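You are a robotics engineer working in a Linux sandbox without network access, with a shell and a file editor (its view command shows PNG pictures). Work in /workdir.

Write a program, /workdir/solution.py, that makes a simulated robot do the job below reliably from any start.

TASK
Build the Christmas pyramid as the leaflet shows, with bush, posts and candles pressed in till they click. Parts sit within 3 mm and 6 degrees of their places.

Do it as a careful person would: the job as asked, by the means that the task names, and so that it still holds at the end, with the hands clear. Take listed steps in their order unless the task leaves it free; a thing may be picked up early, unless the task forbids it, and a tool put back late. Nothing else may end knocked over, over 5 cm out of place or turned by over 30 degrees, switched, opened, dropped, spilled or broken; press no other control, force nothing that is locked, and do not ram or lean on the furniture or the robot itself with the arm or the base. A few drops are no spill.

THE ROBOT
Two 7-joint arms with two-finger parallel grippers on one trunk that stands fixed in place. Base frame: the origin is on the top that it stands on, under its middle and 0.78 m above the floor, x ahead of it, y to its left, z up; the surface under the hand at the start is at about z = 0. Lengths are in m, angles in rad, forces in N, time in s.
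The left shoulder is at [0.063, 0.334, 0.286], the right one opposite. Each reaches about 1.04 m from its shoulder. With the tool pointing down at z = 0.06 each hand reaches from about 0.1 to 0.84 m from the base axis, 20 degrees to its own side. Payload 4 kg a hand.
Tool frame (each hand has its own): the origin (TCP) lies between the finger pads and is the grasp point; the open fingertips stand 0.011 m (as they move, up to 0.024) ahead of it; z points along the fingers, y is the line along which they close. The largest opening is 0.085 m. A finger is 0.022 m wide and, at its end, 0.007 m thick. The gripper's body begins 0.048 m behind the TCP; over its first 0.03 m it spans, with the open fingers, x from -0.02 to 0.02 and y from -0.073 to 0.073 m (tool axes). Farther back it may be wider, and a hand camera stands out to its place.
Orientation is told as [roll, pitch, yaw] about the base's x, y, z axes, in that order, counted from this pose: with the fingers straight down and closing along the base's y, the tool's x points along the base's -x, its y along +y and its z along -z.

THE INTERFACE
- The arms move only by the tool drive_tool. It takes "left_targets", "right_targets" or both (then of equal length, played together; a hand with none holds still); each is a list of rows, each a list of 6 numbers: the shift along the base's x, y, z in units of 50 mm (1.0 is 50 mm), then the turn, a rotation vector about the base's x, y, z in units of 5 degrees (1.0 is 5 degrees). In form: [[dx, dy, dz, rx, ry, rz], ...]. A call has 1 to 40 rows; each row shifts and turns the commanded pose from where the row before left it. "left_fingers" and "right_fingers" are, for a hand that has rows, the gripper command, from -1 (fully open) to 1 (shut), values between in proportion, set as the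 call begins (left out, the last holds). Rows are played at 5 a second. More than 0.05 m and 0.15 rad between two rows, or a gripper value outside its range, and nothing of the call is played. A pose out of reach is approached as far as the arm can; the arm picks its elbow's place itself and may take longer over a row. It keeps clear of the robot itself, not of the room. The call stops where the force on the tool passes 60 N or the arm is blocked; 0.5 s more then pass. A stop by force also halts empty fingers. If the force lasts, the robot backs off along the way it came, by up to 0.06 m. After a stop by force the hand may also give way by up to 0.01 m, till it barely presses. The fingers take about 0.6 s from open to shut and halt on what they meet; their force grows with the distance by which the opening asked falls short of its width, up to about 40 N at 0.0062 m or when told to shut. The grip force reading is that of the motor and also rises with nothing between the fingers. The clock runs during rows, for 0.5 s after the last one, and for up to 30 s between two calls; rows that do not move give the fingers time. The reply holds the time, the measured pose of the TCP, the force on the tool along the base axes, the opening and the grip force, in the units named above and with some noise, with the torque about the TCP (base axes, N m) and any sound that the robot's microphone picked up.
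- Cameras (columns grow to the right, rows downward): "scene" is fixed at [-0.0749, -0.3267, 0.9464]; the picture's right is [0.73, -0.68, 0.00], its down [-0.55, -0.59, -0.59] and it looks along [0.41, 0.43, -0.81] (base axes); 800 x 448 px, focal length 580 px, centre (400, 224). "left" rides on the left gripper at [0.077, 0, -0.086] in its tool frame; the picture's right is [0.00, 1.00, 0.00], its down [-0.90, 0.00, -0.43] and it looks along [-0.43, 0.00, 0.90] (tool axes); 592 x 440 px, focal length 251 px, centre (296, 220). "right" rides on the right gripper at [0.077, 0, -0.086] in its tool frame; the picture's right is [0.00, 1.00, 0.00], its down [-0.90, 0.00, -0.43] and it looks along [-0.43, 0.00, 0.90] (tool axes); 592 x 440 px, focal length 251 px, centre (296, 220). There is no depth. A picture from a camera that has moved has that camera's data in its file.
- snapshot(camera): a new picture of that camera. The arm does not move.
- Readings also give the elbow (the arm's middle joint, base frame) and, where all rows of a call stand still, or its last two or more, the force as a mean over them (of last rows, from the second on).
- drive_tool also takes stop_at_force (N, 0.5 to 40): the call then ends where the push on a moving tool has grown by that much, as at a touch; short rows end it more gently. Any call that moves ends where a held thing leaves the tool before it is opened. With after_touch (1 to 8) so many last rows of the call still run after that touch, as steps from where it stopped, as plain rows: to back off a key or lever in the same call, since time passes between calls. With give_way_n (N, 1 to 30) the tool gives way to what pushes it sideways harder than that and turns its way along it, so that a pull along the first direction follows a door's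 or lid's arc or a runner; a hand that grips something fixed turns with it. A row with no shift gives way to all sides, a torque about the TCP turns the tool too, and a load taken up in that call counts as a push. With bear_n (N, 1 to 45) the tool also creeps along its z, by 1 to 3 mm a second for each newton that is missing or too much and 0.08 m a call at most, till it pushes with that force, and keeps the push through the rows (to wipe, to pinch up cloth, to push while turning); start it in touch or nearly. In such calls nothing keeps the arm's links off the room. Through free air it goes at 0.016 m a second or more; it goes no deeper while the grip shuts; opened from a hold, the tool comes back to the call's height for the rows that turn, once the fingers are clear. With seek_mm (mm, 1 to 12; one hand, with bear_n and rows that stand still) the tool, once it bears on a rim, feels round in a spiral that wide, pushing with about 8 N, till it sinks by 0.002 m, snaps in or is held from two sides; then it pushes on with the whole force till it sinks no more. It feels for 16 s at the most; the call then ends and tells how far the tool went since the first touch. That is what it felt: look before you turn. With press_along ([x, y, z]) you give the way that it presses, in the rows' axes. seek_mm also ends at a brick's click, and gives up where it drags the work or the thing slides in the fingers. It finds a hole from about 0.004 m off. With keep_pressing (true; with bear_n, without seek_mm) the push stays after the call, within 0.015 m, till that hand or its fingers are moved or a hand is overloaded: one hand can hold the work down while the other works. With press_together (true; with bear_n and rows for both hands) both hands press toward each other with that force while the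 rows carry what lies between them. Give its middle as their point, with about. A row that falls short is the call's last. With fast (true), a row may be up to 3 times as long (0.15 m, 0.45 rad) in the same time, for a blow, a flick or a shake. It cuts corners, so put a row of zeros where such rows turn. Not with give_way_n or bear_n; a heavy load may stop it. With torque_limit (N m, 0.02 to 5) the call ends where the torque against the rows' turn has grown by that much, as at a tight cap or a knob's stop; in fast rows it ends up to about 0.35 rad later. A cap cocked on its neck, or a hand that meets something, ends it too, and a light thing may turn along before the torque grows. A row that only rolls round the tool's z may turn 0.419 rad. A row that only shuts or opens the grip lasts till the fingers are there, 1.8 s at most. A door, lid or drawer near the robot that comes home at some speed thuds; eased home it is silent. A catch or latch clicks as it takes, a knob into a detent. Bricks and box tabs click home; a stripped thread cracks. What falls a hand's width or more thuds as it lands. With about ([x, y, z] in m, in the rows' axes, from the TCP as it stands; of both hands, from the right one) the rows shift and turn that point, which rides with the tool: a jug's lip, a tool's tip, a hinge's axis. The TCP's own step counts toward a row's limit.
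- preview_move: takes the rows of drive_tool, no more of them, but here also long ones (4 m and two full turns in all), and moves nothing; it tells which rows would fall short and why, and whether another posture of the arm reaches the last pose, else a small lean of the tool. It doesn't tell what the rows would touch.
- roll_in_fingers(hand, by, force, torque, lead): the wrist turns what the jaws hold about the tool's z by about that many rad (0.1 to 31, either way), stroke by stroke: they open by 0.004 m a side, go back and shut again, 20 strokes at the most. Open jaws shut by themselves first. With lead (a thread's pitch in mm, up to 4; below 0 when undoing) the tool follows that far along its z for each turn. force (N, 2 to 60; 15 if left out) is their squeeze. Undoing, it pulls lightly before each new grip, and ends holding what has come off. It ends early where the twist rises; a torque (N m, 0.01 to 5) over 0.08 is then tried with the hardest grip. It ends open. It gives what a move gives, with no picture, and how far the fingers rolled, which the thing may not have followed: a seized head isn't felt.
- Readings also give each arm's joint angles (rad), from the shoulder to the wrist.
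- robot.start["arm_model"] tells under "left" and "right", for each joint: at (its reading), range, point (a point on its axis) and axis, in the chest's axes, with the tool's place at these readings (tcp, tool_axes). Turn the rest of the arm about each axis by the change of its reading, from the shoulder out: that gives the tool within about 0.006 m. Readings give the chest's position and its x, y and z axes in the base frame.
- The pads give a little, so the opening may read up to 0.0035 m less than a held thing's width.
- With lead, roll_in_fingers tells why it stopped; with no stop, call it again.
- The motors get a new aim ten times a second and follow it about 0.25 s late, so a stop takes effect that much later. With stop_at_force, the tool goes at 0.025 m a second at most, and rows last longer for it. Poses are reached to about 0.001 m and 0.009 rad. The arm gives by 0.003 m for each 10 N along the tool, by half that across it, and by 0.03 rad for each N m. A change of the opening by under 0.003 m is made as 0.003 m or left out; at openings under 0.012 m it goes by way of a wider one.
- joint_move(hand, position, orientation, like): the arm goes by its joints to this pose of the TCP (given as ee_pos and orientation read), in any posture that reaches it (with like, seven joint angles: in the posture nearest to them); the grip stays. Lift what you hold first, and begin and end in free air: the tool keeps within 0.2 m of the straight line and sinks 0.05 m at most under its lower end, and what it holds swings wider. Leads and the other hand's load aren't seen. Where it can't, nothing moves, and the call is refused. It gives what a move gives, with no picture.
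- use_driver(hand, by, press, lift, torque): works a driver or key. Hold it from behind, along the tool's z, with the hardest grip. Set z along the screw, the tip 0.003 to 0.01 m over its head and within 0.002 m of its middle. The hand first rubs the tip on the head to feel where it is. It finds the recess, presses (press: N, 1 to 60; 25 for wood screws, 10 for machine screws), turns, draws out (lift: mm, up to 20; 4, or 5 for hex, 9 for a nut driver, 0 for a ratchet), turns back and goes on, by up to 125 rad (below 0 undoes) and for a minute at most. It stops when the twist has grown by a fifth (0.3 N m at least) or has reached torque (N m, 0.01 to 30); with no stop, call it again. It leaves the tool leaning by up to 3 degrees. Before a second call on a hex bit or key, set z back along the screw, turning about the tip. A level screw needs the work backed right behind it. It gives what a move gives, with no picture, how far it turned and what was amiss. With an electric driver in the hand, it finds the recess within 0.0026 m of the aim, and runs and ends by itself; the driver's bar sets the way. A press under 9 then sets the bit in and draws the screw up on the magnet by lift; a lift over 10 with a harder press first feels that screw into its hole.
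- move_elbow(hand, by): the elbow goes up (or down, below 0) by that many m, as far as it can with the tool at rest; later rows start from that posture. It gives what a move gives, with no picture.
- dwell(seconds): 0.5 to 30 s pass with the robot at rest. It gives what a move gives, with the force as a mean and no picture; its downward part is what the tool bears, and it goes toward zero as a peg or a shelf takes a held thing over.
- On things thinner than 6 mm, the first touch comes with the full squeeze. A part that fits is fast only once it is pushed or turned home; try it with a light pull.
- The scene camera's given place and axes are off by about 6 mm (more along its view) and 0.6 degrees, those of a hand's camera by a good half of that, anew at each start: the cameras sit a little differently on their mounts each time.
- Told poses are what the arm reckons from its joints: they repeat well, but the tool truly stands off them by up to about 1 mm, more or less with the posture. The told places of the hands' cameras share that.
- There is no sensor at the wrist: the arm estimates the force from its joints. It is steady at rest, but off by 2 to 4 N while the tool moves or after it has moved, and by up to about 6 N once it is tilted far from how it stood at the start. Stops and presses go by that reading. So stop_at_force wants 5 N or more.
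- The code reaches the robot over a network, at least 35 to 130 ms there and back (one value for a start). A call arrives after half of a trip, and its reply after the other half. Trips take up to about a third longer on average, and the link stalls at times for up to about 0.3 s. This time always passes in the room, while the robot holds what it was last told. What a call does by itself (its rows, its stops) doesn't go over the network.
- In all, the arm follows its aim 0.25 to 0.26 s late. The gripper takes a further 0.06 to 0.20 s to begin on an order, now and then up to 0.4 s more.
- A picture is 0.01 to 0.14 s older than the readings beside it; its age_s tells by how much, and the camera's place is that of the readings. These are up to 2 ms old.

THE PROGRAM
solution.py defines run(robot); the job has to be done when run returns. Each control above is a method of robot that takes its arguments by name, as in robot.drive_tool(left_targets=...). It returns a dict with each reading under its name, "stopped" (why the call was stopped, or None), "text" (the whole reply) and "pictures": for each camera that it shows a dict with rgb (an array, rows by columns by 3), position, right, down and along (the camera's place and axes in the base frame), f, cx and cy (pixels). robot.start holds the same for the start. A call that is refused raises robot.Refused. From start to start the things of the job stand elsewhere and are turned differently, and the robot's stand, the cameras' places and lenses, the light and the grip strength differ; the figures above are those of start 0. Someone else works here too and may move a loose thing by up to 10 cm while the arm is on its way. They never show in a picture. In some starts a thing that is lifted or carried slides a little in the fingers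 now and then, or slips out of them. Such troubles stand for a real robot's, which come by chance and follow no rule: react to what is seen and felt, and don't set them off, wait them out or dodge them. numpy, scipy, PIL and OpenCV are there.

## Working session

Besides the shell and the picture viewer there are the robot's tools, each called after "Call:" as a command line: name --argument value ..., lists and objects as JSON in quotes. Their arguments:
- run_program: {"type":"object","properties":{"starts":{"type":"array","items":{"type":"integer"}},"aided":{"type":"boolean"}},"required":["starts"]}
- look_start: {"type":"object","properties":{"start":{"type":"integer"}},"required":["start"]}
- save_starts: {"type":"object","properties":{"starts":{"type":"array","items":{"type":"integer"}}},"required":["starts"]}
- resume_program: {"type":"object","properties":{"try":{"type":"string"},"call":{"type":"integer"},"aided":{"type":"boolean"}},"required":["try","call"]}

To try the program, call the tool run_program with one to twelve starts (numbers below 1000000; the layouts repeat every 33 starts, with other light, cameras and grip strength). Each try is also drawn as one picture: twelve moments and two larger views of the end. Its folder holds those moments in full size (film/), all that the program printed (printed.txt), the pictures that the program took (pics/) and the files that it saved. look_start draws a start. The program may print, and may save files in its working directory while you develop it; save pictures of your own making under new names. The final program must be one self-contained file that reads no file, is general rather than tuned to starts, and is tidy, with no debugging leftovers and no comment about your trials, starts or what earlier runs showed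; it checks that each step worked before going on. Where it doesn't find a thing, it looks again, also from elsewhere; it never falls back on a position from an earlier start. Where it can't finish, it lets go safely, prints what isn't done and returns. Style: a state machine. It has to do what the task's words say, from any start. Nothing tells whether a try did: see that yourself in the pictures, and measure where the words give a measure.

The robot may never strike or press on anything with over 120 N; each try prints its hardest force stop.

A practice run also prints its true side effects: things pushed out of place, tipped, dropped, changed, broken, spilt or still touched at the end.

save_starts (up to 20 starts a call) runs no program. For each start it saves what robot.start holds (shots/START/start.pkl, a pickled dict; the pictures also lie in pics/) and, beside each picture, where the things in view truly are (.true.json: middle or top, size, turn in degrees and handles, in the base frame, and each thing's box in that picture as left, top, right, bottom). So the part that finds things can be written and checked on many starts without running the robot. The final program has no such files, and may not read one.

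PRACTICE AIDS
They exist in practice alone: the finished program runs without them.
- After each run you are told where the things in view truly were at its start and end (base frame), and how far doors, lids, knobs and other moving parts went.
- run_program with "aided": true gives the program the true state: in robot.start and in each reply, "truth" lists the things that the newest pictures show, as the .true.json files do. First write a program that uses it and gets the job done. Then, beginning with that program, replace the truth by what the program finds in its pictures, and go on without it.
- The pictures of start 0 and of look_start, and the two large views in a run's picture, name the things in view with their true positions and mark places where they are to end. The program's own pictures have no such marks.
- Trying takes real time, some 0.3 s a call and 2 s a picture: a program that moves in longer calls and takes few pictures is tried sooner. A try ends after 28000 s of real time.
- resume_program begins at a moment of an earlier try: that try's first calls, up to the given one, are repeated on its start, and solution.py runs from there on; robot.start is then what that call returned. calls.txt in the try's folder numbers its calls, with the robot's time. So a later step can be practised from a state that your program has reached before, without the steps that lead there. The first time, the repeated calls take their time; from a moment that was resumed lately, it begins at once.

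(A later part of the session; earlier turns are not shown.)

```bash
cd /workdir; sed -n 1,330p src/80_job.py
```

```text
# ---------------------------------------------------------------- the job

class State(enum.Enum):
    SURVEY = enum.auto()        # look over the whole table
    SEARCH = enum.auto()        # look round one spot
    FIND = enum.auto()          # bring the list of parts up to date from those pictures
    CHOOSE = enum.auto()        # plan the leaflet's next step
    APPROACH = enum.auto()      # hover over the part and measure it
    FLATTEN = enum.auto()       # lay a vane that lies on its blade's edge flat
    GRASP = enum.auto()
    ALIGN = enum.auto()         # carry it over its seat and measure both, with the other hand looking on
    INSERT = enum.auto()
    SET_DOWN = enum.auto()      # put it on the mat, to be gripped anew
    RELEASE = enum.auto()
    CHECK = enum.auto()         # see that it sits in its seat
    PRESS = enum.auto()         # press on a part that has not clicked yet
    SQUARE = enum.auto()        # turn the turntable or the hub back to where the leaflet has it
    INSPECT = enum.auto()       # look round the finished pyramid
    RECOVER = enum.auto()
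    FINISH = enum.auto()
    END = enum.auto()


SURVEY_SPOTS = [(0.23, 0.57, 0), (0.40, 0.52, 10), (0.40, 0.32, 10), (0.40, 0.10, 10), (0.25, 0.08, 0)]
HOPS = np.concatenate([[0 * X], 1.1 * MM * circle(8)[[0, 4, 2, 6, 1, 5, 3, 7]], 2.1 * MM * circle(12)])
LEEWAYS = (0.0, 0.008, 0.016, 0.025, 0.04, 0.06, 0.1)   # by which a hand may reach in among the clutter for a part
HOVER = 0.02    # the height over its seat's mouth at which a part is measured
PLAY = 1 * DEG  # by which a rotor lags behind the part that it is turned by
MOST_SECONDS, MOST_MISHAPS, MOST_DETOURS, MOST_SEARCHES, MOST_TRIES = 3300, 40, 12, 6, 4
TROUBLES = (Failed, ArithmeticError, LookupError, ValueError)   # the latter from pictures that show too little


class Job:
    def __init__(self, robot):
        self.link = Link(robot)
        self.hands = [Hand(self.link, name) for name in HANDS]
        self.hands[0].other, self.hands[1].other = self.hands[::-1]
        self.world = World(self.hands)
        self.planner = Planner(self.world)
        self.hand = self.hands[0]       # the one that works; the other is parked or looks on
        self.watched = False
        self.plan = self.part = None
        self.stance = None              # while the fingers are round a part
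        self.views, self.box, self.spot = [], None, None
        self.mishaps, self.mirages, self.searched = [], [], []
        self.unheard = []               # parts that are down in their seats, but were not heard to click
        self.surveys = self.searches = self.approaches = self.tries = self.detours = self.squarings = 0
        self.inspected = False

    @property
    def strain(self):
        """The share of its patience that the job has used up."""
        return max(self.link.readings["t"] / MOST_SECONDS, len(self.mishaps) / MOST_MISHAPS,
                   self.detours / MOST_DETOURS)

    @property
    def quitting(self):
        return self.strain >= 1

    def run(self, state=State.SURVEY):
        while state is not State.END:
            checkpoint(self, state)  #dev
            try:
                state = getattr(self, "on_" + (state if self.strain < 1.1 else State.FINISH).name.lower())()
            except TROUBLES as trouble:
                if not isinstance(trouble, Failed): log('EXCEPTION', traceback.format_exc())  #dev
                print(f"{state.name.lower()}: {trouble}")
                log('FAILED', state.name, trouble)  #dev
                self.mishaps.append(state)
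                state = State.RECOVER

    # ------------------------------------------------------------ moving and looking

    def park(self, hand):
        self.watched = False
        if gap(hand.tool, hand.parking)[0] > 0.02:
            go(self.world, hand, hand.parking)

    def use(self, hand):
        self.park(hand.other)
        self.hand = hand

    def look_from(self, tools):
        views = []
        for tool in tools:
            try:
                go(self.world, self.hand, tool)
            except NoWay as trouble:
                log('skipped view', trouble)  #dev
                continue
            views.append(self.hand.look())
        return views

    def look_round(self, point, distance, stride):
        self.use(self.hand)
        self.link.thudded, self.tries = False, 0
        if len(ring(self.world, self.hand, point, distance)) < 5:
            self.use(min(self.hands, key=lambda hand: math.dist(hand.arm.shoulder, point)))
        self.views = self.look_from(ring(self.world, self.hand, point, distance)[::stride])
        self.box, self.spot = around(point, 0.2), None

    def forget(self, part):
        """Strikes a loose part off the list, to be sought anew where it seemed to be."""
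        self.spot = part.middle
        self.mirages.append((part.kind, part.place))
        self.world.remove(part)

    def calibrate_camera(self):
        foot, mount = self.world.first(FOOT), self.hand.mount
        views = self.look_from(ring(self.world, self.hand, foot.middle, 0.35))
        if len(views) < 4:
            raise Failed("too few views of the foot")
        foot.place = calibrate(mount, views, FOOT.shape, foot.place)
        spots = carry(foot.place, 0.04 * circle(40) + 0.02 * Z)
        colours = np.concatenate([view.lookup(view.rgb, view.project(spots)) for view in views])
        mount.cast[:2] = np.median(tones(colours), 0)[:2] - FOOT_TONE
        mount.known = True
        log('calibrated', self.hand.name, len(views), eul(mount.error), eul(foot.place), mount.cast, min(refine(FOOT.shape, foot.place, [v], [.001] * 6, slacks=(1, 1, .8)).score for v in views))  #dev

    def call_onlooker(self):
        """Brings the other hand to where it sees the held part from the side."""
        seated = self.goal() @ inverse(self.hand.grip)
        for tool in side_views(self.world, self.hand, [seated, shifted(seated, BACK * self.plan.put.away)])[:4]:
            try:
                travel(self.world, self.hand.other, tool)
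            except NoWay as trouble:
                log('no side view', trouble)  #dev
                continue
            self.watched = True
            log('onlooker', tooleul(tool), detail=True)  #dev
            return

    def side_view(self):
        """The onlooker's picture, in a list that is empty if there is no onlooker."""
        views = [self.hand.other.look()] if self.watched else []
        for view in views:
            register(self.world, view)
        return views

    def track_host(self, views):
        """Measures the spindle or the rotor that the held part is to go on."""
        world, kind = self.world, self.part.kind
        host = SPINDLE if kind in THREADED else STEPS[kind].parent
        if host is SPINDLE:
            return track_spindle(world, views)
        return host is FOOT or track_rotor(world, world.first(host), views)

    # ------------------------------------------------------------ fitting a part

    def goal(self):
        """The seat's pose, turned as the plan has the part go in."""
        kind, put = self.part.kind, self.plan.put
        place = self.world.first(STEPS[kind].parent).place @ STEPS[kind].seats[put.site.seat]
        if not kind.folds:
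            return spun_like(place, put.place)
        return min(likenesses(kind, place), key=lambda like: gap(like, put.place)[1])

    def off_plan(self):
        """Whether the hand would stand elsewhere at the seat than where it is known to have room."""
        return not np.less(gap(self.goal() @ inverse(self.hand.grip), self.plan.put.tool), (6 * MM, 4.5 * DEG)).all()

    def replan(self, to_seat=True):
        """Finds a way to put the part as it is now held into a seat, or else on the mat."""
        self.use(self.hand)
        planner, grasp = self.planner, replace(self.plan.grasp, tool=inverse(self.hand.grip), turns_into=None)
        choices = [planner.spare_sites, planner.seats][:1 + grasp.firm][::-1 if to_seat and not self.quitting else 1]
        put = next(filter(None, (planner.stance(self.hand, grasp, sites(self.part)) for sites in choices)), None)
        if not put:
            raise Failed(f"no place to put the {self.part.kind.name}")
        self.plan = Plan(self.hand, grasp, self.plan.take, put)
        log('REPLAN', put.site.seat, put.cost, tooleul(put.tool))  #dev
        return State.SET_DOWN if put.site.seat is None else State.ALIGN

    def steer(self, place):
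        """Brings the held part's lower end to a pose more finely than the arm's own steps."""
        hand, tilt = self.hand, np.zeros(3)
        hand.move(place @ inverse(hand.grip), 0.06)
        for _ in range(3):
            miss = level(place[:3, 3] - hand.held[:3, 3])
            log('  miss', miss * 1000, detail=True)  #dev
            if np.linalg.norm(miss) < 0.4 * MM:
                break
            lever = hand.held[2, 3] - hand.tool[2, 3]
            spin = np.cross(Z, miss) / lever
            if np.linalg.norm(miss) > 0.7 * MM or np.linalg.norm(tilt + spin) > 1.6 * DEG or abs(lever) > 0.07:
                hand.step(miss)
            else:
                hand.step(np.zeros(3), spin)
                tilt += spin

    def work_in(self, way, spare=2 * MM):
        """Lowers the held part by a vector, or to within `spare` of that; where it stands on a rim, it tries beside."""
        hand, down = self.hand, unit(way)
        end, last = hand.tool[:3, 3] + way, HOPS[0]
        for hop in HOPS[:21 if self.tries else 9]:
            if hop.any():
                hand.drive([np.r_[-2.5 * MM * down, 0, 0, 0], np.r_[hop - last, 0, 0, 0]])
            hand.sink(down, (end - hand.tool[:3, 3]) @ down)
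            log('  in', np.linalg.norm(way) * 1000, 'hop', hop[:2] * 1000, 'left', (end - hand.tool[:3, 3]) @ down * 1000, 'off', (hand.held[:3, 3] - self.goal()[:3, 3]) * 1000, detail=not hop.any() and (end - hand.tool[:3, 3]) @ down < spare)  #dev
            if (end - hand.tool[:3, 3]) @ down < spare or self.link.clicked:
                return
            if not hop.any(): show('blocked', hand.look(), [(self.part.kind.shape, hand.held)], (), hand.held[:3, 3]); log('  truth', truth_of(self.link, self.part))  #dev
            last = hop
        raise Failed(f"the {self.part.kind.name} does not go in")

    def thread(self, goal):
        """Passes the held part over the spindle's tip and shoulder."""
        spindle = self.world.first(SPINDLE).place
        self.steer(pose(carry(spindle, (TIP + 3 * MM) * Z), goal[:3, :3]))
        self.work_in(-11 * MM * spindle[:3, 2])
        self.work_in(-(TIP - SHOULDER - 3 * MM) * spindle[:3, 2])

    def reach_in(self, stance, tool):
        self.hand.move(shifted(tool, 0.03 * stance.away))
        self.stance = stance
        self.hand.move(tool, 0.05, stop_at_force=12)

    def let_go(self):
        stance, self.stance, self.hand.load = self.stance, None, None
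        self.hand.open(stance.opening)
        self.hand.move(shifted(self.hand.tool, BACK * stance.away), 0.06)

    def count_as_fitted(self):
        part, step = self.part, STEPS[self.part.kind]
        part.parent, part.seat = self.world.first(step.parent), self.plan.put.site.seat
        part.place = step.resting(part.parent, part.seat)
        if part.kind in (TURNTABLE, HUB):
            part.place = spun_like(part.place, self.hand.tool @ self.hand.grip)
        part.fast = step.clicks and self.link.clicked

    def askew(self):
        """By how much the part's full rotor is turned from where the leaflet has it."""
        rotor = self.part.parent
        if rotor.kind not in THREADED or len(self.world.fitted(self.part.kind)) < self.part.kind.count:
            return 0.0
        wanted = self.world.first(FOOT).place @ STEPS[rotor.kind].seats[0]
        return wrap(yaw_of(rotor.place) - yaw_of(wanted), 2 * math.pi / rotor.kind.folds)

    def undone(self):
        """The parts that are not known to be home, in the leaflet's order."""
        home = {kind: sum(t.fast or not step.clicks for t in self.world.fitted(kind)) for kind, step in STEPS.items()}
        return [kind for kind in STEPS for _ in range(kind.count - home[kind])]

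    # ------------------------------------------------------------ states

    def on_survey(self):
        world, self.views = self.world, []
        aside, yaw = (0.04 * math.sin(2.1 * self.surveys) * (X + Y), math.pi + 0.4 * math.sin(1.3 * self.surveys))
        self.surveys += 1
        for hand in sorted(self.hands, key=lambda hand: hand is not self.hand):
            self.use(hand)
            self.views += self.look_from([pose(aside + (x, y * hand.side, 0.3), tool_turn(yaw, pitch * DEG))
                                          for x, y, pitch in SURVEY_SPOTS])
            if not world.first(FOOT):
                fits = search(FOOT, self.views, (0.2, 0.55, -0.3, 0.35), world)
                log('foot', [f.score for f in fits[:2]])  #dev
                if fits and fits[0].score > 0.2:
                    world.add(FOOT, min(likenesses(FOOT, fits[0].place), key=lambda place: abs(yaw_of(place))))
            if world.first(FOOT) and not hand.mount.known:
                self.calibrate_camera()
        if not all(hand.mount.known for hand in self.hands):
            raise Failed("the foot has not been seen by both hands")
        foot = world.first(FOOT).place
        if not world.mat:
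            world.mat = find_mat(self.views, foot)
            world.fence()
        self.box, self.spot = (0.03, 0.62, foot[1, 3] - 0.55, foot[1, 3] + 0.6), None
        return State.FIND

    def on_search(self):
        self.searched.append(self.spot)
        self.look_round(self.spot, 0.3, 2)
        return State.FIND

    def on_inspect(self):
        self.inspected = True
        self.look_round(self.world.first(FOOT).middle + 0.1 * Z, 0.3, 1)
        return State.FIND

    def on_find(self):
        world = self.world
        review_fitted(world, self.views)
        for thing in review_loose(world, world.strays, self.views):
            world.remove(thing)
        leads = find_missing(world, self.views, self.box, self.mirages)
        self.views = []
        suspects = [t.middle for t in world.things if t.doubts]
        if self.quitting or not (suspects or any(world.missing(kind) for kind in STEPS)):
            return State.CHOOSE
        self.searches += 1
        if self.searches > MOST_SEARCHES:
            return State.CHOOSE
        self.spot = min([*leads, *suspects, world.first(FOOT).middle],
                        key=lambda spot: sum(math.dist(spot, searched) < 0.06 for searched in self.searched))
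        return State.SEARCH if self.searches % 2 else State.SURVEY

    def on_choose(self):
        world, undone = self.world, self.undone()
        world.fence()
        if self.quitting or not undone:
            return State.FINISH if self.quitting or self.inspected else State.INSPECT
        if self.link.thudded or self.tries >= MOST_TRIES:
            self.spot = world.first(FOOT).middle
            return State.SEARCH
        kind = undone[0]
        self.part = next((t for t in world.fitted(kind) if STEPS[kind].clicks and not t.fast), None)
        if self.part:
            return State.PRESS
        loose = world.loose(kind)
        if not loose:
            return State.SURVEY if self.searches <= MOST_SEARCHES else State.FINISH
        in_the_way = [t for t in loose if np.linalg.norm(level(t.middle - world.first(FOOT).middle)) < 0.11]
        near_clutter = any(world.zone_room(carry(t.place, kind.shape.sparse)).min() < 0.04 for t in loose)
        for leeway in LEEWAYS if near_clutter else LEEWAYS[:1]:
            world.fence(leeway)
            self.plan = self.planner.next_move(in_the_way[:1] or loose, self.hand)
            if self.plan:
                break
        else:
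            world.fence()
            self.forget(loose[0])
            self.searches += 1
            print(f"no way to take a {kind.name} to its place")
            return State.SEARCH if self.searches <= MOST_SEARCHES else State.FINISH
        self.part, self.tries = self.plan.take.site.thing, 0
        p = self.plan; log('PLAN', kind.name, p.hand.name, 'seat', p.put.site.seat, 'cost', p.take.cost, p.put.cost, 'grasp', tooleul(p.grasp.tool), 'take', tooleul(p.take.tool), round(p.take.opening * 1000), 'put', tooleul(p.put.tool), round(p.put.opening * 1000))  #dev
        return State.APPROACH
```

```bash
cd /workdir; sed -n 330,590p src/80_job.py; cat dev/drops.py; cat v/t53.py; cat dev/mcs.sh
```

```text
    def on_approach(self):
        world, take, grasp, part = self.world, self.plan.take, self.plan.grasp, self.part
        self.use(self.plan.hand)
        self.hand.open(take.opening)
        self.approaches += 1
        point, place, views = carry(take.place, grasp.point), take.place, []
        for last, leeway in ((False, (15 * MM, 25 * DEG)), (True, (5 * MM, 7 * DEG))):
            hover = shifted(place @ grasp.tool, BACK * take.away)
            if last:
                go(world, self.hand, hover)
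                views.append(self.hand.look())
            else:
                views = self.look_from(viewpoints(world, self.hand, hover, point, [part], 1))
            if not views:
                continue
            others = occluders(world, part)
            fit = best_fit(locate(part.kind, start, views, world, others) for start in (take.place, place)[:1 + last])
            latest = refine(part.kind.shape, fit.place, views[-1:], [0.5 * MM] * 3 + [1 * DEG] * 3, others, (1, 0.8))
            log('close', fit.score, fit.count, 'latest', latest.score, latest.count, 'moved', eul(inverse(take.place) @ fit.place), truth_of(self.link, Thing(part.kind, fit.place)), detail=fit.score > 0.55)  #dev
            show('close', views[-1], [(part.kind.shape, fit.place)], occluders(world, part))  #dev
            if last and fit.score < 0.38 or latest.count > 50 and latest.score < 0.25:
                self.forget(part)
                raise Failed(f"the {part.kind.name} is not where it was")
            if fit.score > 0.5 or last:
                part.place = place = fit.place if part.kind.folds else spun_like(fit.place, take.place)
            if not np.less(gap(place @ grasp.tool, take.tool), leeway).all():
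                log('replanning', gap(place @ grasp.tool, take.tool))  #dev
                if self.approaches > 1:
                    self.planner.failures.append((self.hand, take.tool))
                return State.CHOOSE
        review_loose(world, [t for t in world.strays if t is not part and math.dist(t.middle, point) < 0.08], views)
        self.approaches = 0
        return State.GRASP if grasp.width else State.FLATTEN

    def on_flatten(self):
        hand, part, (low, high) = self.hand, self.part, blade_edges(self.part.place)
        width, outward = math.dist(low, high), unit(level(high - low))
        angles = np.linspace(math.asin((high - low)[2] / width), 3.5 * MM / width, 14)
        arc = [low + width * (math.cos(angle) * outward + math.sin(angle) * Z) - 2 * MM * outward for angle in angles]
        log('FLATTEN', hand.name, tooleul(hand.tool), eul(self.part.place), truth_of(self.link, self.part))  #dev
        self.detours, self.spot = self.detours + 1, part.middle
        self.world.remove(part)
        hand.move(part.place @ self.plan.grasp.tool, 0.05, stop_at_force=12)
        try:
            hand.follow([shifted(hand.tool, point - carry(part.place, self.plan.grasp.point)) for point in arc])
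        except NoWay:
            self.world.stands.append((VANE_HOLDER.shape, pose(arc[-1] - 4 * MM * Z)))
        hand.step(BACK * Z)
        return State.SEARCH

    def on_grasp(self):
        hand, part, grasp = self.hand, self.part, self.plan.grasp
        tool = part.place @ grasp.tool
        lack = 1 * MM - self.world.height(jaws_shape(half_mm(grasp.width)), tool)
        self.reach_in(self.plan.take, shifted(tool, max(0.0, lack) * Z))
        off = inverse(tool) @ hand.tool
        hand.shut()
        log('grasped', hand.opening * 1000, 'of', grasp.width * 1000, eul(off), hand.reading('wrist_force'), detail=True)  #dev
        if not grasp.held.width - 4 * MM < hand.opening < grasp.width + 3 * MM:
            raise Failed(f"the fingers missed the {part.kind.name}")
        miss = pose(off[:3, 3] * (1, 0, 1), turn(rotvec(off) * Y))
        hand.load, hand.grip, hand.girth = part, inverse(grasp.held.tool @ miss), min(hand.opening, grasp.held.width)
        self.plan.grasp, self.stance, aside = grasp.held, None, self.plan.take.site.aside
        if aside.any():
            log('ASIDE', aside * 1000)  #dev
            hand.step(aside[2] * Z, speed=0.03)
            hand.step(level(aside), stop_at_force=12)
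        hand.step(self.world.way_out(part) * Z, speed=0.06)
        if grasp.turns_into and hand.opening > grasp.held.width + 2.5 * MM:
            hand.grip, self.plan.grasp = inverse(grasp.tool @ miss), grasp
            self.planner.jams += 1
            return self.replan()
        return State.SET_DOWN if self.plan.put.site.seat is None else State.ALIGN

    def on_align(self):
        world, hand, kind = self.world, self.hand, self.part.kind
        step = STEPS[kind]

        def above(height):
            return self.goal() @ pose((step.depth + height) * Z) @ inverse(hand.grip)

        hosts = world.all(step.parent) + world.all(BUSH) + world.all(SPINDLE) * (kind in THREADED)
        tools = viewpoints(world, hand, above(HOVER), carry(self.goal(), step.depth * Z), hosts, 1 + (self.tries > 0))
        views = self.look_from(tools) or self.look_from([above(HOVER + 0.04)])
        if views and not track_foot(world, views):
            views += self.look_from(ring(world, hand, world.first(FOOT).middle, 0.4)[::3])
            track_foot(world, views)
        if self.off_plan():
            return self.replan()
        go(world, hand, above(HOVER))
        views.append(hand.look())
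        foot_seen = track_foot(world, views)
        if self.off_plan():
            return self.replan()
        self.call_onlooker()
        side = self.side_view()
        if not (foot_seen or side and track_foot(world, side)):
            raise Failed("the foot is not seen")
        if not self.track_host(views + side):
            raise Failed(f"the {kind.name}'s seat is not seen")
        fit = fit_grip(world, hand, views[-1:] + side)
        for v in views[-1:] + side: show('grip', v, [(kind.shape, fit.place)], occluders(world, self.part))  #dev
        if not side: log('UNWATCHED', fit.score)  #dev
        if fit.score < 0.35:
            raise Failed(f"the {kind.name} is not seen in the fingers")
        hand.grip = inverse(hand.tool) @ fit.place
        self.part.place = fit.place
        return self.replan() if self.off_plan() else State.INSERT

    def on_insert(self):
        hand, kind, goal = self.hand, self.part.kind, self.goal()
        step, axis, self.link.clicked = STEPS[kind], goal[:3, 2], False
        if kind in (TURNTABLE, BEAM):
            self.thread(goal)
        if kind is not TURNTABLE:
            self.steer(goal @ pose((0.018 if kind is BEAM else step.depth + 3 * MM) * Z))
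        way = goal[:3, 3] - 1.5 * MM * axis - hand.held[:3, 3]
        self.work_in(way if kind is TURNTABLE else way @ axis * axis, 1.5 * MM + min(0.45 * step.depth, 5 * MM))
        if step.clicks and not self.link.clicked:
            hand.sink(-axis, 0.02, force=28 if hand.tool[2, 2] < -0.95 else 16)
            log('  pressed', self.link.clicked, (hand.held[:3, 3] - goal[:3, 3]) * 1000, detail=self.link.clicked)  #dev
        return State.RELEASE

    def on_set_down(self):
        hand, put = self.hand, self.plan.put
        self.detours += 1
        go(self.world, hand, shifted(put.tool, 0.025 * Z))
        hand.move(shifted(put.tool, 0.015 * Z), 0.05, stop_at_force=12)
        hand.sink(-Z, 0.016, force=3)
        as_planned = gap(hand.held, put.place)[1] < 10 * DEG
        self.part.place, self.stance = put.place, put
        self.let_go()
        if put.site.steady and as_planned:
            return State.CHOOSE
        self.spot = level(self.part.middle)
        self.world.remove(self.part)
        return State.SEARCH

    def on_release(self):
        self.count_as_fitted()
        self.plan.put.tool, self.stance = inverse(self.part.parent.place) @ self.hand.tool, self.plan.put
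        self.searches, self.searched, self.detours, self.squarings, self.inspected = 0, [], 0, 0, False
        self.let_go()
        self.part.fast = STEPS[self.part.kind].clicks and self.link.clicked
        return State.CHECK

    def on_check(self):
        world, part = self.world, self.part
        views = [self.hand.look(), *self.side_view()]
        for again in (False, True):
            if again:
                views += self.look_from(viewpoints(world, self.hand, self.hand.tool, part.middle, [part], 2))
            if part.parent.kind in THREADED:
                track_rotor(world, part.parent, views)
            if in_seat(world, part, views) or part.fast:
                log('FITTED', part.kind.name, part.seat, truth_of(self.link, part), 'askew', self.askew() / DEG)  #dev
                return State.SQUARE if abs(self.askew()) > 3 * DEG and self.squarings < 3 else State.CHOOSE
        part.doubts, self.spot = SURE, part.middle
        raise Failed(f"the {part.kind.name} is not seen in its seat")

    def on_press(self):
        part, self.link.clicked = self.part, False
        rest, top = STEPS[part.kind].resting(part.parent, part.seat), part.kind.shape.skin[:, 2].max() * Z
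        self.plan = self.planner.poke(Site(part, part.place), carry(part.place, top) + 6 * MM * Z, (0,), self.hand)
        proud = 0.0
        if self.plan:
            hand, over = self.plan.hand, self.plan.take.tool
            self.use(hand)
            go(self.world, hand, shifted(over, BACK * Z))
            hand.shut()
            hand.move(over, 0.05, stop_at_force=12)
            hand.sink(-Z, 0.034, force=46)
            proud = (carry(hand.tool, fingertip(0) * Z) - carry(rest, top))[2]
            hand.move(shifted(over, 0.03 * Z))
            log('  top press', self.link.clicked, proud * 1000)  #dev
        if not self.link.clicked:
            if part.doubted or proud > 3 * MM:
                part.parent = part.seat = None
                raise Failed(f"the {part.kind.name} is not down in its seat")
            self.unheard.append(part)
        part.place, part.fast, part.doubts = rest, True, 0
        return State.CHOOSE

    def on_square(self):
        world, hand, rotor, put = self.world, self.hand, self.part.parent, self.plan.put
        self.squarings += 1
        angle = -self.askew() - math.copysign(PLAY, self.askew())
        centre, tool = rotor.place[:3, 3], rotor.place @ put.tool
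        turns = [np.r_[0, 0, 0, angle * share * Z] for share in np.linspace(0, 1, 2 + int(abs(angle) / (2.5 * DEG)))]
        tools, shape = [nudge(tool, by, centre) for by in turns], hand_shape(half_mm(put.opening))
        fixed = [t.body for t in world.things if t is not rotor and t.parent is not rotor]
        log('SQUARE', angle / DEG)  #dev
        if hand.arm.glide(hand.joints, *tools) is None or any(
                nearness(shape, t, fixed) < 2 * MM or world.zone_room(carry(t, shape.sparse)).min() < 0 for t in tools):
            return State.CHOOSE
        go(world, hand, shifted(tool, BACK * put.away))
        self.reach_in(put, tool)
        hand.shut()
        hand.follow(tools[1:])
        world.shift(rotor, nudge(rotor.place, np.r_[0, 0, 0, -self.askew() * Z], centre))
        self.let_go()
        return State.CHECK

    def on_recover(self):
        world, hand, failed = self.world, self.hand, self.mishaps[-1]
        if not world.mat:
            return State.FINISH if self.quitting or self.surveys > MOST_SEARCHES else State.SURVEY
        if hand.has_lost_load:
            hand.load, self.spot = None, level(self.part.middle)
            if failed is State.INSERT:
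                self.count_as_fitted()
                self.part.doubts = SURE
            else:
                world.remove(self.part)
            hand.step(BACK * Z, speed=0.06)
        if hand.load:
            self.tries += 1
            if self.tries > 1:
                self.planner.failures.append((hand, self.plan.put.tool))
            if world.room(hand, hand.tool) < 0.012:
                hand.step(world.way_out(self.part) * Z, speed=0.05)
            return self.replan(self.tries < MOST_TRIES)
        if self.stance:
            self.let_go()
        elif world.room(hand, hand.tool) < 1 * MM:
            hand.step(0.03 * Z, speed=0.05)
        if failed in (State.APPROACH, State.GRASP):
            self.planner.failures.append((self.plan.hand, self.plan.take.tool))
        return State.CHOOSE if self.spot is None or self.quitting else State.SEARCH

    def on_finish(self):
        hand, undone = self.hand, self.undone()
        try:
            if hand.load and not hand.has_lost_load:
                hand.sink(-Z, self.world.height(*hand.load.body), force=3)
                hand.load = None
                hand.open(hand.opening + 0.012)
                hand.step(BACK * Z, speed=0.06)
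            hand.load = None
            self.park(hand)
            self.park(hand.other)
        except TROUBLES as trouble:
            print(f"finish: {trouble}")
        faults = [kind.name for kind in undone] + [f"{t.kind.name} (no click heard)" for t in self.unheard]
        faults += [f"{t.kind.name} (not seen in its seat)" for t in self.world.things if t.doubted]
        print("not done: " + ", ".join(faults) if faults else "the pyramid is built")
        return State.END


def run(robot):
    Job(robot).run()

# practice only: let parts fall on the way, to try the recovery
import random
DROP = dict(p=dict(bush=.6, spindle=.6, turntable=.9, spruce=.05, post=.3, beam=.6, candle=.05, hub=.3, vane=.15), done=set(), armed=None, rng=random.Random(), kinds=None)
def let_fall(hand):
    part = hand.load; DROP['armed'] = None
    log('DROP', part.kind.name, eul(hand.held))
    hand.link.call('drive_tool', **{hand.name + '_targets': [[0] * 6] * 3, hand.name + '_fingers': 1 - 2 * (hand.opening + 0.012) / WIDEST})
    hand.shut()
_mj = Hand.move_joints
def move_joints(self, goal, joints, splits=3):
    if self.load and DROP['armed'] is self.load:
        DROP['armed'] = None
        share = DROP['rng'].random() * 0.95
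        if share > 0.08:
            q = self.joints + share * (joints - self.joints); _mj(self, self.arm.forward(q)[2], q)
        let_fall(self)
    return _mj(self, goal, joints, splits)
Hand.move_joints = move_joints
_grasp = Job.on_grasp
def on_grasp(self):
    state = _grasp(self); k = self.part.kind.name; n = sum(bool(t.parent) for t in self.world.things)
    if n not in DROP['done'] and DROP['rng'].random() < DROP['p'][k]: DROP['armed'] = self.part
    DROP['done'].add(n)
    return state
Job.on_grasp = on_grasp
# go on with the other steps where one cannot be done
SKIP = set()
NEEDS = {BUSH: (SPINDLE, TURNTABLE, SPRUCE, BEAM, HUB, VANE), SPINDLE: (TURNTABLE, SPRUCE, BEAM, HUB, VANE), TURNTABLE: (SPRUCE,), POST: (BEAM,), HUB: (VANE,)}
_undone, _missing, _finish = Job.undone, World.missing, Job.on_finish
Job.undone = lambda self: [k for k in _undone(self) if k not in SKIP]
World.missing = lambda self, kind: 0 if kind in SKIP else _missing(self, kind)
def on_finish(self):
    left = self.undone()
    if left and not self.quitting and self.world.mat and not self.hand.load:
        log('SKIP', left[0].name); builtins.print('skipped', left[0].name); SKIP.update((left[0], *NEEDS.get(left[0], ()))); self.searches = 0
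        return State.CHOOSE
    return _finish(self)
Job.on_finish = on_finish
# kind mode i... : why an MC case is dead (take side margins), drawn from above
exec(open('/workdir/dev/mc.py').read().replace("if __name__=='__main__'","if 0"))
import warnings; warnings.simplefilter('ignore')
runs=['034_start212','034_start213','034_start214','034_start215','034_start216','034_start219','034_start221']
kind,mode=K[sys.argv[1]],sys.argv[2]; ims=[]
for i in map(int,sys.argv[3:]):
    job=stage(runs[i%7],kind); t,a=draw_case(job,kind,mode,np.random.default_rng(i)); w,P=job.world,job.planner; w.fence(); site=P.site_of(t)
    rows=[]
    for g in GRASPS[kind]:
        for place in likenesses(kind,t.place):
            tool=place@g.tool
            if tool[2,2]>-.35: continue
            sh=hand_shape(half_mm(g.width+.006)); ht=w.height(sh,tool)
            if ht<.0012: continue
            r=(nearness(sh,tool,w.bodies(t)),w.zone_room(carry(tool,sh.sparse)).min(),min(x.arm.best(tool)[1] for x in job.hands))
            if r[2]<8: rows.append((min(r[:2]),g,tool,r))
    rows.sort(key=lambda r:-r[0]); ok=[g for m,g,_,_ in rows if m>.0015 and any(P.stance(h,g,[site]) for h in job.hands)]
    builtins.print(i,eul(t.place).round(),'rise %.3f'%site.rise,(site.aside*1000).round(),'static ok',sum(r[0]>.0015 for r in rows),'valid',len(ok),[(round(m*1000),tooleul(tool)[3:]) for m,g,tool,r in rows[:2]])
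    im=np.full((300,300,3),255,np.uint8); c=w.first(FOOT).middle+[.05,0,0]
    def px(P): return np.c_[150-(P[:,1]-c[1])*800,150-(P[:,0]-c[0])*800].astype(int)
    for o in w.things:
        Q=carry(o.place,o.kind.shape.edges[:,0]); col=(255,0,0) if o is t else (0,160,0) if o.middle[2]>.15 else (90,90,90)
        for q in px(Q): cv2.circle(im,tuple(q),0,col)
    y=px(w.zones[0][1][:3,3][None])[0,1]; cv2.line(im,(0,y),(300,y),(0,0,255)); cv2.putText(im,str(i),(3,15),0,.5,(0,0,0)); ims.append(im)
mont(ims,4)
#!/bin/bash
# mcs.sh kind mode n
(python3 dev/mc.py $1 $2 0 $(($3/2)) > v/mc_a.txt 2>v/mc_err.txt &  python3 dev/mc.py $1 $2 $(($3/2)) $(($3/2)) > v/mc_b.txt 2>>v/mc_err.txt; wait); cat v/mc_[ab].txt > v/mc_$1_$2.txt
echo "$1 $2: $(awk '{s=""; for(i=10;i<NF;i++) s=s" "$i; c[s]++} END{for(k in c) print c[k],k}' v/mc_$1_$2.txt | sort -rn | tr '\n' ';')"; grep -hE "DEAD|LOOP" v/mc_$1_$2.txt | head -${4:-8}; grep -i error v/mc_err.txt | head -3
```

```bash
cd /workdir; cat dev/mc.py; cat src/20_arm.py; cat src/45_gripper.py
```

```text
# python3 dev/mc.py KIND scatter|drop seed n : dead ends of the planner for a part lying at random
exec(open('/workdir/dev/off.py').read())
def log(*a,**k): pass
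K={k.name:k for k in STEPS}
def stage(run,kind):
    "the last CHOOSE checkpoint at which this kind is next"
    if kind is BUSH:
        job=stage(run,SPINDLE); b=job.world.first(BUSH); b.parent=b.seat=None; b.fast=False; return job
    L=open(f'/workdir/runs/{run}/log.txt').read().split('\n'); n=None
    for i,l in enumerate(L):
        if '-- CHOOSE' in l: c=l.split('/')[0]
        if ' PLAN bush' in l: continue
        if f' PLAN {kind.name} ' in l and 'seat None' not in l: n=c
    return ck(run,int(n))[0]
def draw_case(job,kind,mode,rng):
    w=job.world; t=w.loose(kind)[-1]; fy=w.first(FOOT).place[1,3]
    if kind is VANE:
        for o in w.loose(kind)[:-1]: w.things.remove(o)
    while True:
        if mode=='scatter' and kind is BEAM: p=np.array([rng.uniform(.07,.25),fy+rng.uniform(-.2,.22),0]); att=[(0,0)]
        elif mode=='scatter' and kind in (TURNTABLE,SPRUCE): p=np.array([rng.uniform(.12,.58),fy+rng.uniform(-.44,-.15),0]); att=[(0,0)]
        elif mode=='scatter' and kind in (BUSH,HUB): p=np.array([rng.uniform(.16,.52),fy+rng.uniform(.08,.28),0]); att=[(0,0)]
        elif mode=='scatter': p=np.array([rng.uniform(.165,.535),fy+rng.uniform(.27,.48),0]); att=[(-32,11),(-32,11),(-32,11),(-50,4),(-87,-8),(94,-8)]
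        else:
            p=np.array([rng.uniform(.15,.52),fy+rng.uniform(-.3,.35),0])
            if mode=='leaf': p=np.array([rng.uniform(.43,.51),fy+rng.uniform(-.05,.22),0])
            if mode=='near': p=np.array([rng.uniform(.05,.2),rng.uniform(-.3,.4),0])
            if mode=='foot': a=rng.uniform(0,7); p=np.array([.36,fy,0])+.14*rng.uniform(0,1)**.5*np.array([math.cos(a),math.sin(a),0])
            att=[(-32,11),(-32,11),(-30,4),(rng.uniform(131,141),0),(rng.choice([135,150,164,164]),0),(-87,-8)] if kind is VANE else [(0,153),(0,-157),(0,0)] if kind is TURNTABLE else kind.rests
        a=att[rng.integers(len(att))]; T=laid(kind.shape,rest_turn(rng.uniform(0,7),*a),p+.03*Z)
        for _ in range(4): T=shifted(T,-w.height(kind.shape,T)*Z*.999)
        if math.dist(p[:2],w.first(FOOT).place[:2,3])<.1: T=laid(kind.shape,T[:3,:3],p+.03*Z)
        for _ in range(12*(mode=='foot' and T[2,3]>.025 and kind is not BUSH)):
            if nearness(kind.shape,T,w.bodies(t))<=.0004: T=shifted(T,.001*Z)
        if nearness(kind.shape,T,w.bodies(t))>.0004 and w.zone_room(carry(T,kind.shape.sparse)).min()>-.002 and w.robot_room(kind.shape,T,[])>.01: t.place=T; return t,a
def settle(w,t,a):
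    p=t.place; m=carry(p,t.kind.shape.middle); T=laid(t.kind.shape,rest_turn(math.atan2(p[1,0],p[0,0]),*a),np.r_[m[:2],.03])
    for _ in range(4): T=shifted(T,-w.height(t.kind.shape,T)*Z*.999)
    t.place=T
def reaches(w,h,goal):
    vias=[pose((x,y*h.side,0.38),tool_turn(math.pi+yaw*h.side)) for yaw in (0,-1.3,1.3) for x,y in ((0.42,0.2),(0.36,0.48))]
    return any(any(routes(w,h,v,h.arm.best(v)[0],goal,m)) for m in (.02,.011) for v in vias)
def travels(job,p):
    w,h,r=job.world,p.hand,job.link.readings; old=dict(r); o=h.other
    r[h.name+'_grip_width']=p.take.opening; r[o.name+'_joint angles']=o.arm.best(o.parking)[0]
    ok=reaches(w,h,shifted(p.take.tool,BACK*p.take.away)); t=p.take.site.thing
    if ok and p.grasp.width:
        r[h.name+'_grip_width']=p.grasp.width; h.load,h.grip=t,inverse(p.take.tool)@p.take.place
        ok=reaches(w,h,shifted(p.take.tool,p.take.site.rise*Z)); h.load=None
    r.update(old); return ok
def chain(job,t):
    w,P=job.world,job.planner; seq=[]; P.failures=[]
    for _ in range(6):
        job.searches=0; job.plan=None
        st=job.on_choose()
        if st is not State.APPROACH: return seq+['DEAD']
        p=job.plan; o=p.take.site.thing
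        if not travels(job,p): seq.append('NOWAY'); P.failures.append((p.hand,p.take.tool)); continue
        if p.put.site.seat is not None: return seq+['fit']
        if not p.grasp.width and getattr(p,'shove',None) is not None: seq.append('drag'); o.place=shifted(o.place,p.shove); o.place=shifted(o.place,-w.height(*o.body)*Z)
        elif not p.grasp.width: seq.append('flat'); settle(w,o,(-32,11) if o.place[2,1]<0 else (136,0))
        else:
            seq.append('move' if o is t else 'clear'); o.place=p.put.place
            if not p.put.site.steady: seq[-1]='tip'; settle(w,o,o.kind.spares[0] if o.kind.spares else (0,0))
    return seq+['LOOP']
print=lambda *a:None
if __name__=='__main__':
    kind,mode,seed,n=K[sys.argv[1]],sys.argv[2],int(sys.argv[3]),int(sys.argv[4]); only=list(map(int,sys.argv[5:]))
    runs=['034_start212','034_start213','034_start214','034_start215','034_start216','034_start219','034_start221']
    for i in only or range(seed,seed+n):
        job=stage(runs[i%len(runs)],kind); t,a=draw_case(job,kind,mode,np.random.default_rng(i)); e=eul(t.place).round().astype(int).tolist(); t0=time.process_time()
        builtins.print(i,e,'fy %.2f'%job.world.first(FOOT).place[1,3],' '.join(chain(job,t)),'%.0fs'%(time.process_time()-t0),flush=True)

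# ---------------------------------------------------------------- arm kinematics

def spin_z(a):
    c, s, zero = np.cos(a), np.sin(a), np.zeros_like(a)
    return np.stack([c, -s, zero, s, c, zero, zero, zero, zero + 1], -1).reshape(*np.shape(a), 3, 3)


def spin_y(a):
    c, s, zero = np.cos(a), np.sin(a), np.zeros_like(a)
    return np.stack([c, zero, s, zero, zero + 1, zero, -s, zero, c], -1).reshape(*np.shape(a), 3, 3)


class Kinematics:
    """An arm with a ball shoulder, an elbow and a ball wrist, sized from the robot's arm model."""

    SWIVELS = np.linspace(-1.2, 1.2, 13)

    def __init__(self, model, chest):
        now, points, axes = np.eye(4), [], []
        for at, point, axis in zip(model["at"], model["point"], model["axis"]):
            points.append(carry(now, point))
            axes.append(now[:3, :3] @ axis)
            back = turn(-at * unit(axis))
            now = now @ pose(point - back @ point, back)
        tcp = carry(now, model["tcp"])
        self.sign = np.sign([a[1] + a[2] for a in axes])
        self.shoulder = np.array([points[0][0], points[0][1], points[1][2]]) + chest
        self.upper = points[3][2] - points[1][2]
        self.fore = points[5][2] - points[3][2]
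        self.hand = tcp[2] - points[5][2]
        self.rest = now[:3, :3] @ np.array(model["tool_axes"]).T
        self.low, self.high = np.array(model["range"]).T

    def chain(self, joints):
        """A point on each joint's axis, the axes, and the tool pose."""
        rotation, point, points, axes = np.eye(3), self.shoulder, [], []
        lengths = 0, self.upper, 0, self.fore, 0, self.hand, 0
        for angle, axis, length in zip(joints * self.sign, itertools.cycle((Z, Y)), lengths):
            points.append(point)
            axes.append(rotation @ axis)
            rotation = rotation @ turn(angle * axis)
            point = point + length * rotation[:, 2]
        return np.array(points), np.array(axes) * self.sign[:, None], pose(point, rotation @ self.rest)

    def forward(self, joints):
        """Elbow, wrist and tool pose at these joint angles."""
        points, _, tool = self.chain(joints)
        return points[3], points[5], tool

    def postures(self, tool, swivels=SWIVELS):
        """Joint angles that reach a tool pose, and their costs: infinite at the limits and with a straight wrist."""
        wrist = tool[:3, 3] - self.hand * tool[:3, 2]
        line = wrist - self.shoulder
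        span = np.linalg.norm(line)
        bend = (span ** 2 - self.upper ** 2 - self.fore ** 2) / (2 * self.upper * self.fore)
        if abs(bend) > 0.97:
            return np.zeros((1, 7)), np.array([np.inf])
        line = line / span
        rise = math.acos((self.upper ** 2 + span ** 2 - self.fore ** 2) / (2 * self.upper * span))
        up = unit(Z - line * line[2])
        swivel, back = np.tile(swivels, 2), np.repeat([1.0, -1.0], len(swivels))
        upper = math.cos(rise) * line + math.sin(rise) * (
            np.outer(np.cos(swivel), up) + np.outer(np.sin(swivel), np.cross(line, up)))
        q1 = np.arctan2(back * upper[:, 1], back * upper[:, 0])
        q2 = back * np.arccos(upper[:, 2])
        r = spin_z(q1) @ spin_y(q2)
        fore = np.einsum("nji,nj->ni", r, wrist - self.shoulder - self.upper * upper)
        q3 = np.arctan2(fore[:, 1], fore[:, 0])
        q4 = np.full_like(q1, math.acos(bend))
        r = (r @ spin_z(q3) @ spin_y(q4)).transpose(0, 2, 1) @ tool[:3, :3] @ self.rest.T
        q5 = np.arctan2(r[:, 1, 2], r[:, 0, 2])
        q6 = np.arccos(np.clip(r[:, 2, 2], -1, 1))
        q7 = np.arctan2(r[:, 2, 1], -r[:, 2, 0])
        q = np.stack([q1, q2, q3, q4, q5, q6, q7], 1) * self.sign
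        room = np.minimum(q - self.low, self.high - q)
        room[:, 3] *= 3
        cost = (swivel ** 2 + 0.15 * q3 ** 2 + 0.1 * q5 ** 2 + 6 * np.maximum(0, 1 - q4) ** 2
                + 8 * (np.maximum(0, 0.5 - room) ** 2).sum(1) + 12 * np.maximum(0, 0.6 - q6) ** 2)
        return q, np.where((room.min(1) > 0.12) & (q6 > 0.25), cost, np.inf)

    def best(self, tool):
        q, cost = self.postures(tool)
        return q[cost.argmin()], float(cost.min())

    def leeway(self, joints):
        """How far a posture keeps from the joints' limits and from a straight elbow or wrist."""
        straight = (joints * self.sign)[[3, 5]].min() - 0.25
        return min(straight, (joints - self.low).min() - 0.04, (self.high - joints).min() - 0.04)

    def glide(self, joints, *tools):
        """The posture in which straight moves through tool poses end; None if the arm cannot follow them."""
        least = min(0.0, self.leeway(joints) - 0.02)
        points, axes, now = self.chain(joints)
        for tool in tools:
            distance, angle = gap(now, tool)
            for left in (*range(math.ceil(distance / 0.03 + angle / 0.15), 0, -1), 1):
                jacobian = np.c_[np.cross(axes, now[:3, 3] - points), axes].T
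                damped = jacobian @ jacobian.T + 1e-5 * np.eye(6)
                joints = joints + jacobian.T @ np.linalg.solve(damped, difference(now, tool) / left)
                if self.leeway(joints) < least:
                    return None
                points, axes, now = self.chain(joints)
        return joints

# ---------------------------------------------------------------- the hand (tool frame)

LENS = pose((0.0768, 0.0, -0.0858), np.array([[0, -0.9026, -0.4305], [1, 0, 0], [0, -0.4305, 0.9026]]))
WIDEST = 0.085
SIDEWAYS = pose(rotation=np.array([Y, Z, X]).T)


def fingertip(opening):
    """How far the fingertips stand ahead of the TCP."""
    return math.sqrt(0.0565 ** 2 - (opening / 2 - 0.005) ** 2) - 0.0322


def bar(a, b, radius):
    """The outline of a link between two pivots."""
    along = unit(np.subtract(b, a)) * radius
    side = np.array([-along[1], along[0]])
    corners = [(-1, -0.5), (-0.5, -1), (0.5, -1), (1, -0.5), (1, 0.5), (0.5, 1), (-0.5, 1), (-1, 0.5)]
    return [(b if u > 0 else a) + u * along + v * side for u, v in corners]


@functools.cache
def hand_solids(half):
    """The fingers, the body and the camera, with the pads `half` mm from the middle."""
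    tip = fingertip(2 * half * MM) / MM
    bend = math.acos((half - 5) / 56.5) - math.acos(37.5 / 56.5) - 0.13
    crank = (30.6 + 31.8 * math.cos(bend), -83.1 + 31.8 * math.sin(bend))
    outer, inner = (half + 25.7, tip - 51), (half + 7.8, tip - 44.6)
    knuckle = [(half + 7, tip - 48), outer, (half + 12, tip - 24), (half + 7, tip - 18)]
    fingers = []
    for frame in (SIDEWAYS, pose(rotation=turn(Z * math.pi)) @ SIDEWAYS):
        fingers += [Prism("pad", rect(half, half + 7.5, tip - 38, tip), -11, 11, frame),
                    Prism("pad", knuckle, -8, 8, frame),
                    Prism("pad", bar(crank, outer, 7), -13.5, 13.5, frame),
                    Prism("pad", bar((12.7, -76.6), inner, 6), -19.5, 19.5, frame)]
    body = [Prism("pad", rect(-20, 20, -38, 38), -80, -62), Prism("pad", rect(-31, 31, -40, 40), -100, -78),
            Round("pad", -145, -100, 40), Round("pad", -240, -145, 44), Round("pad", -350, -240, 60)]
    camera = [Prism("pad", rect(-22, 22, -16, 16), -27, 3, LENS), Prism("pad", rect(30, 70, -10, 10), -125, -100),
              Prism("pad", rect(-58, -25, -20, 20), -118, -74), Prism("pad", rect(25, 75, -49, 49), -168, -133)]
    return fingers, body, camera


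@functools.cache
def hand_shape(half):
    return Shape(sum(hand_solids(half), []), 8)


def half_mm(opening):
    return round(min(opening, WIDEST) / (2 * MM))


@functools.cache
def jaws_shape(half):
    """The part of the hand that its own camera sees."""
    fingers, body, _ = hand_solids(half)
    return Shape(fingers + body[:2], 8)
```

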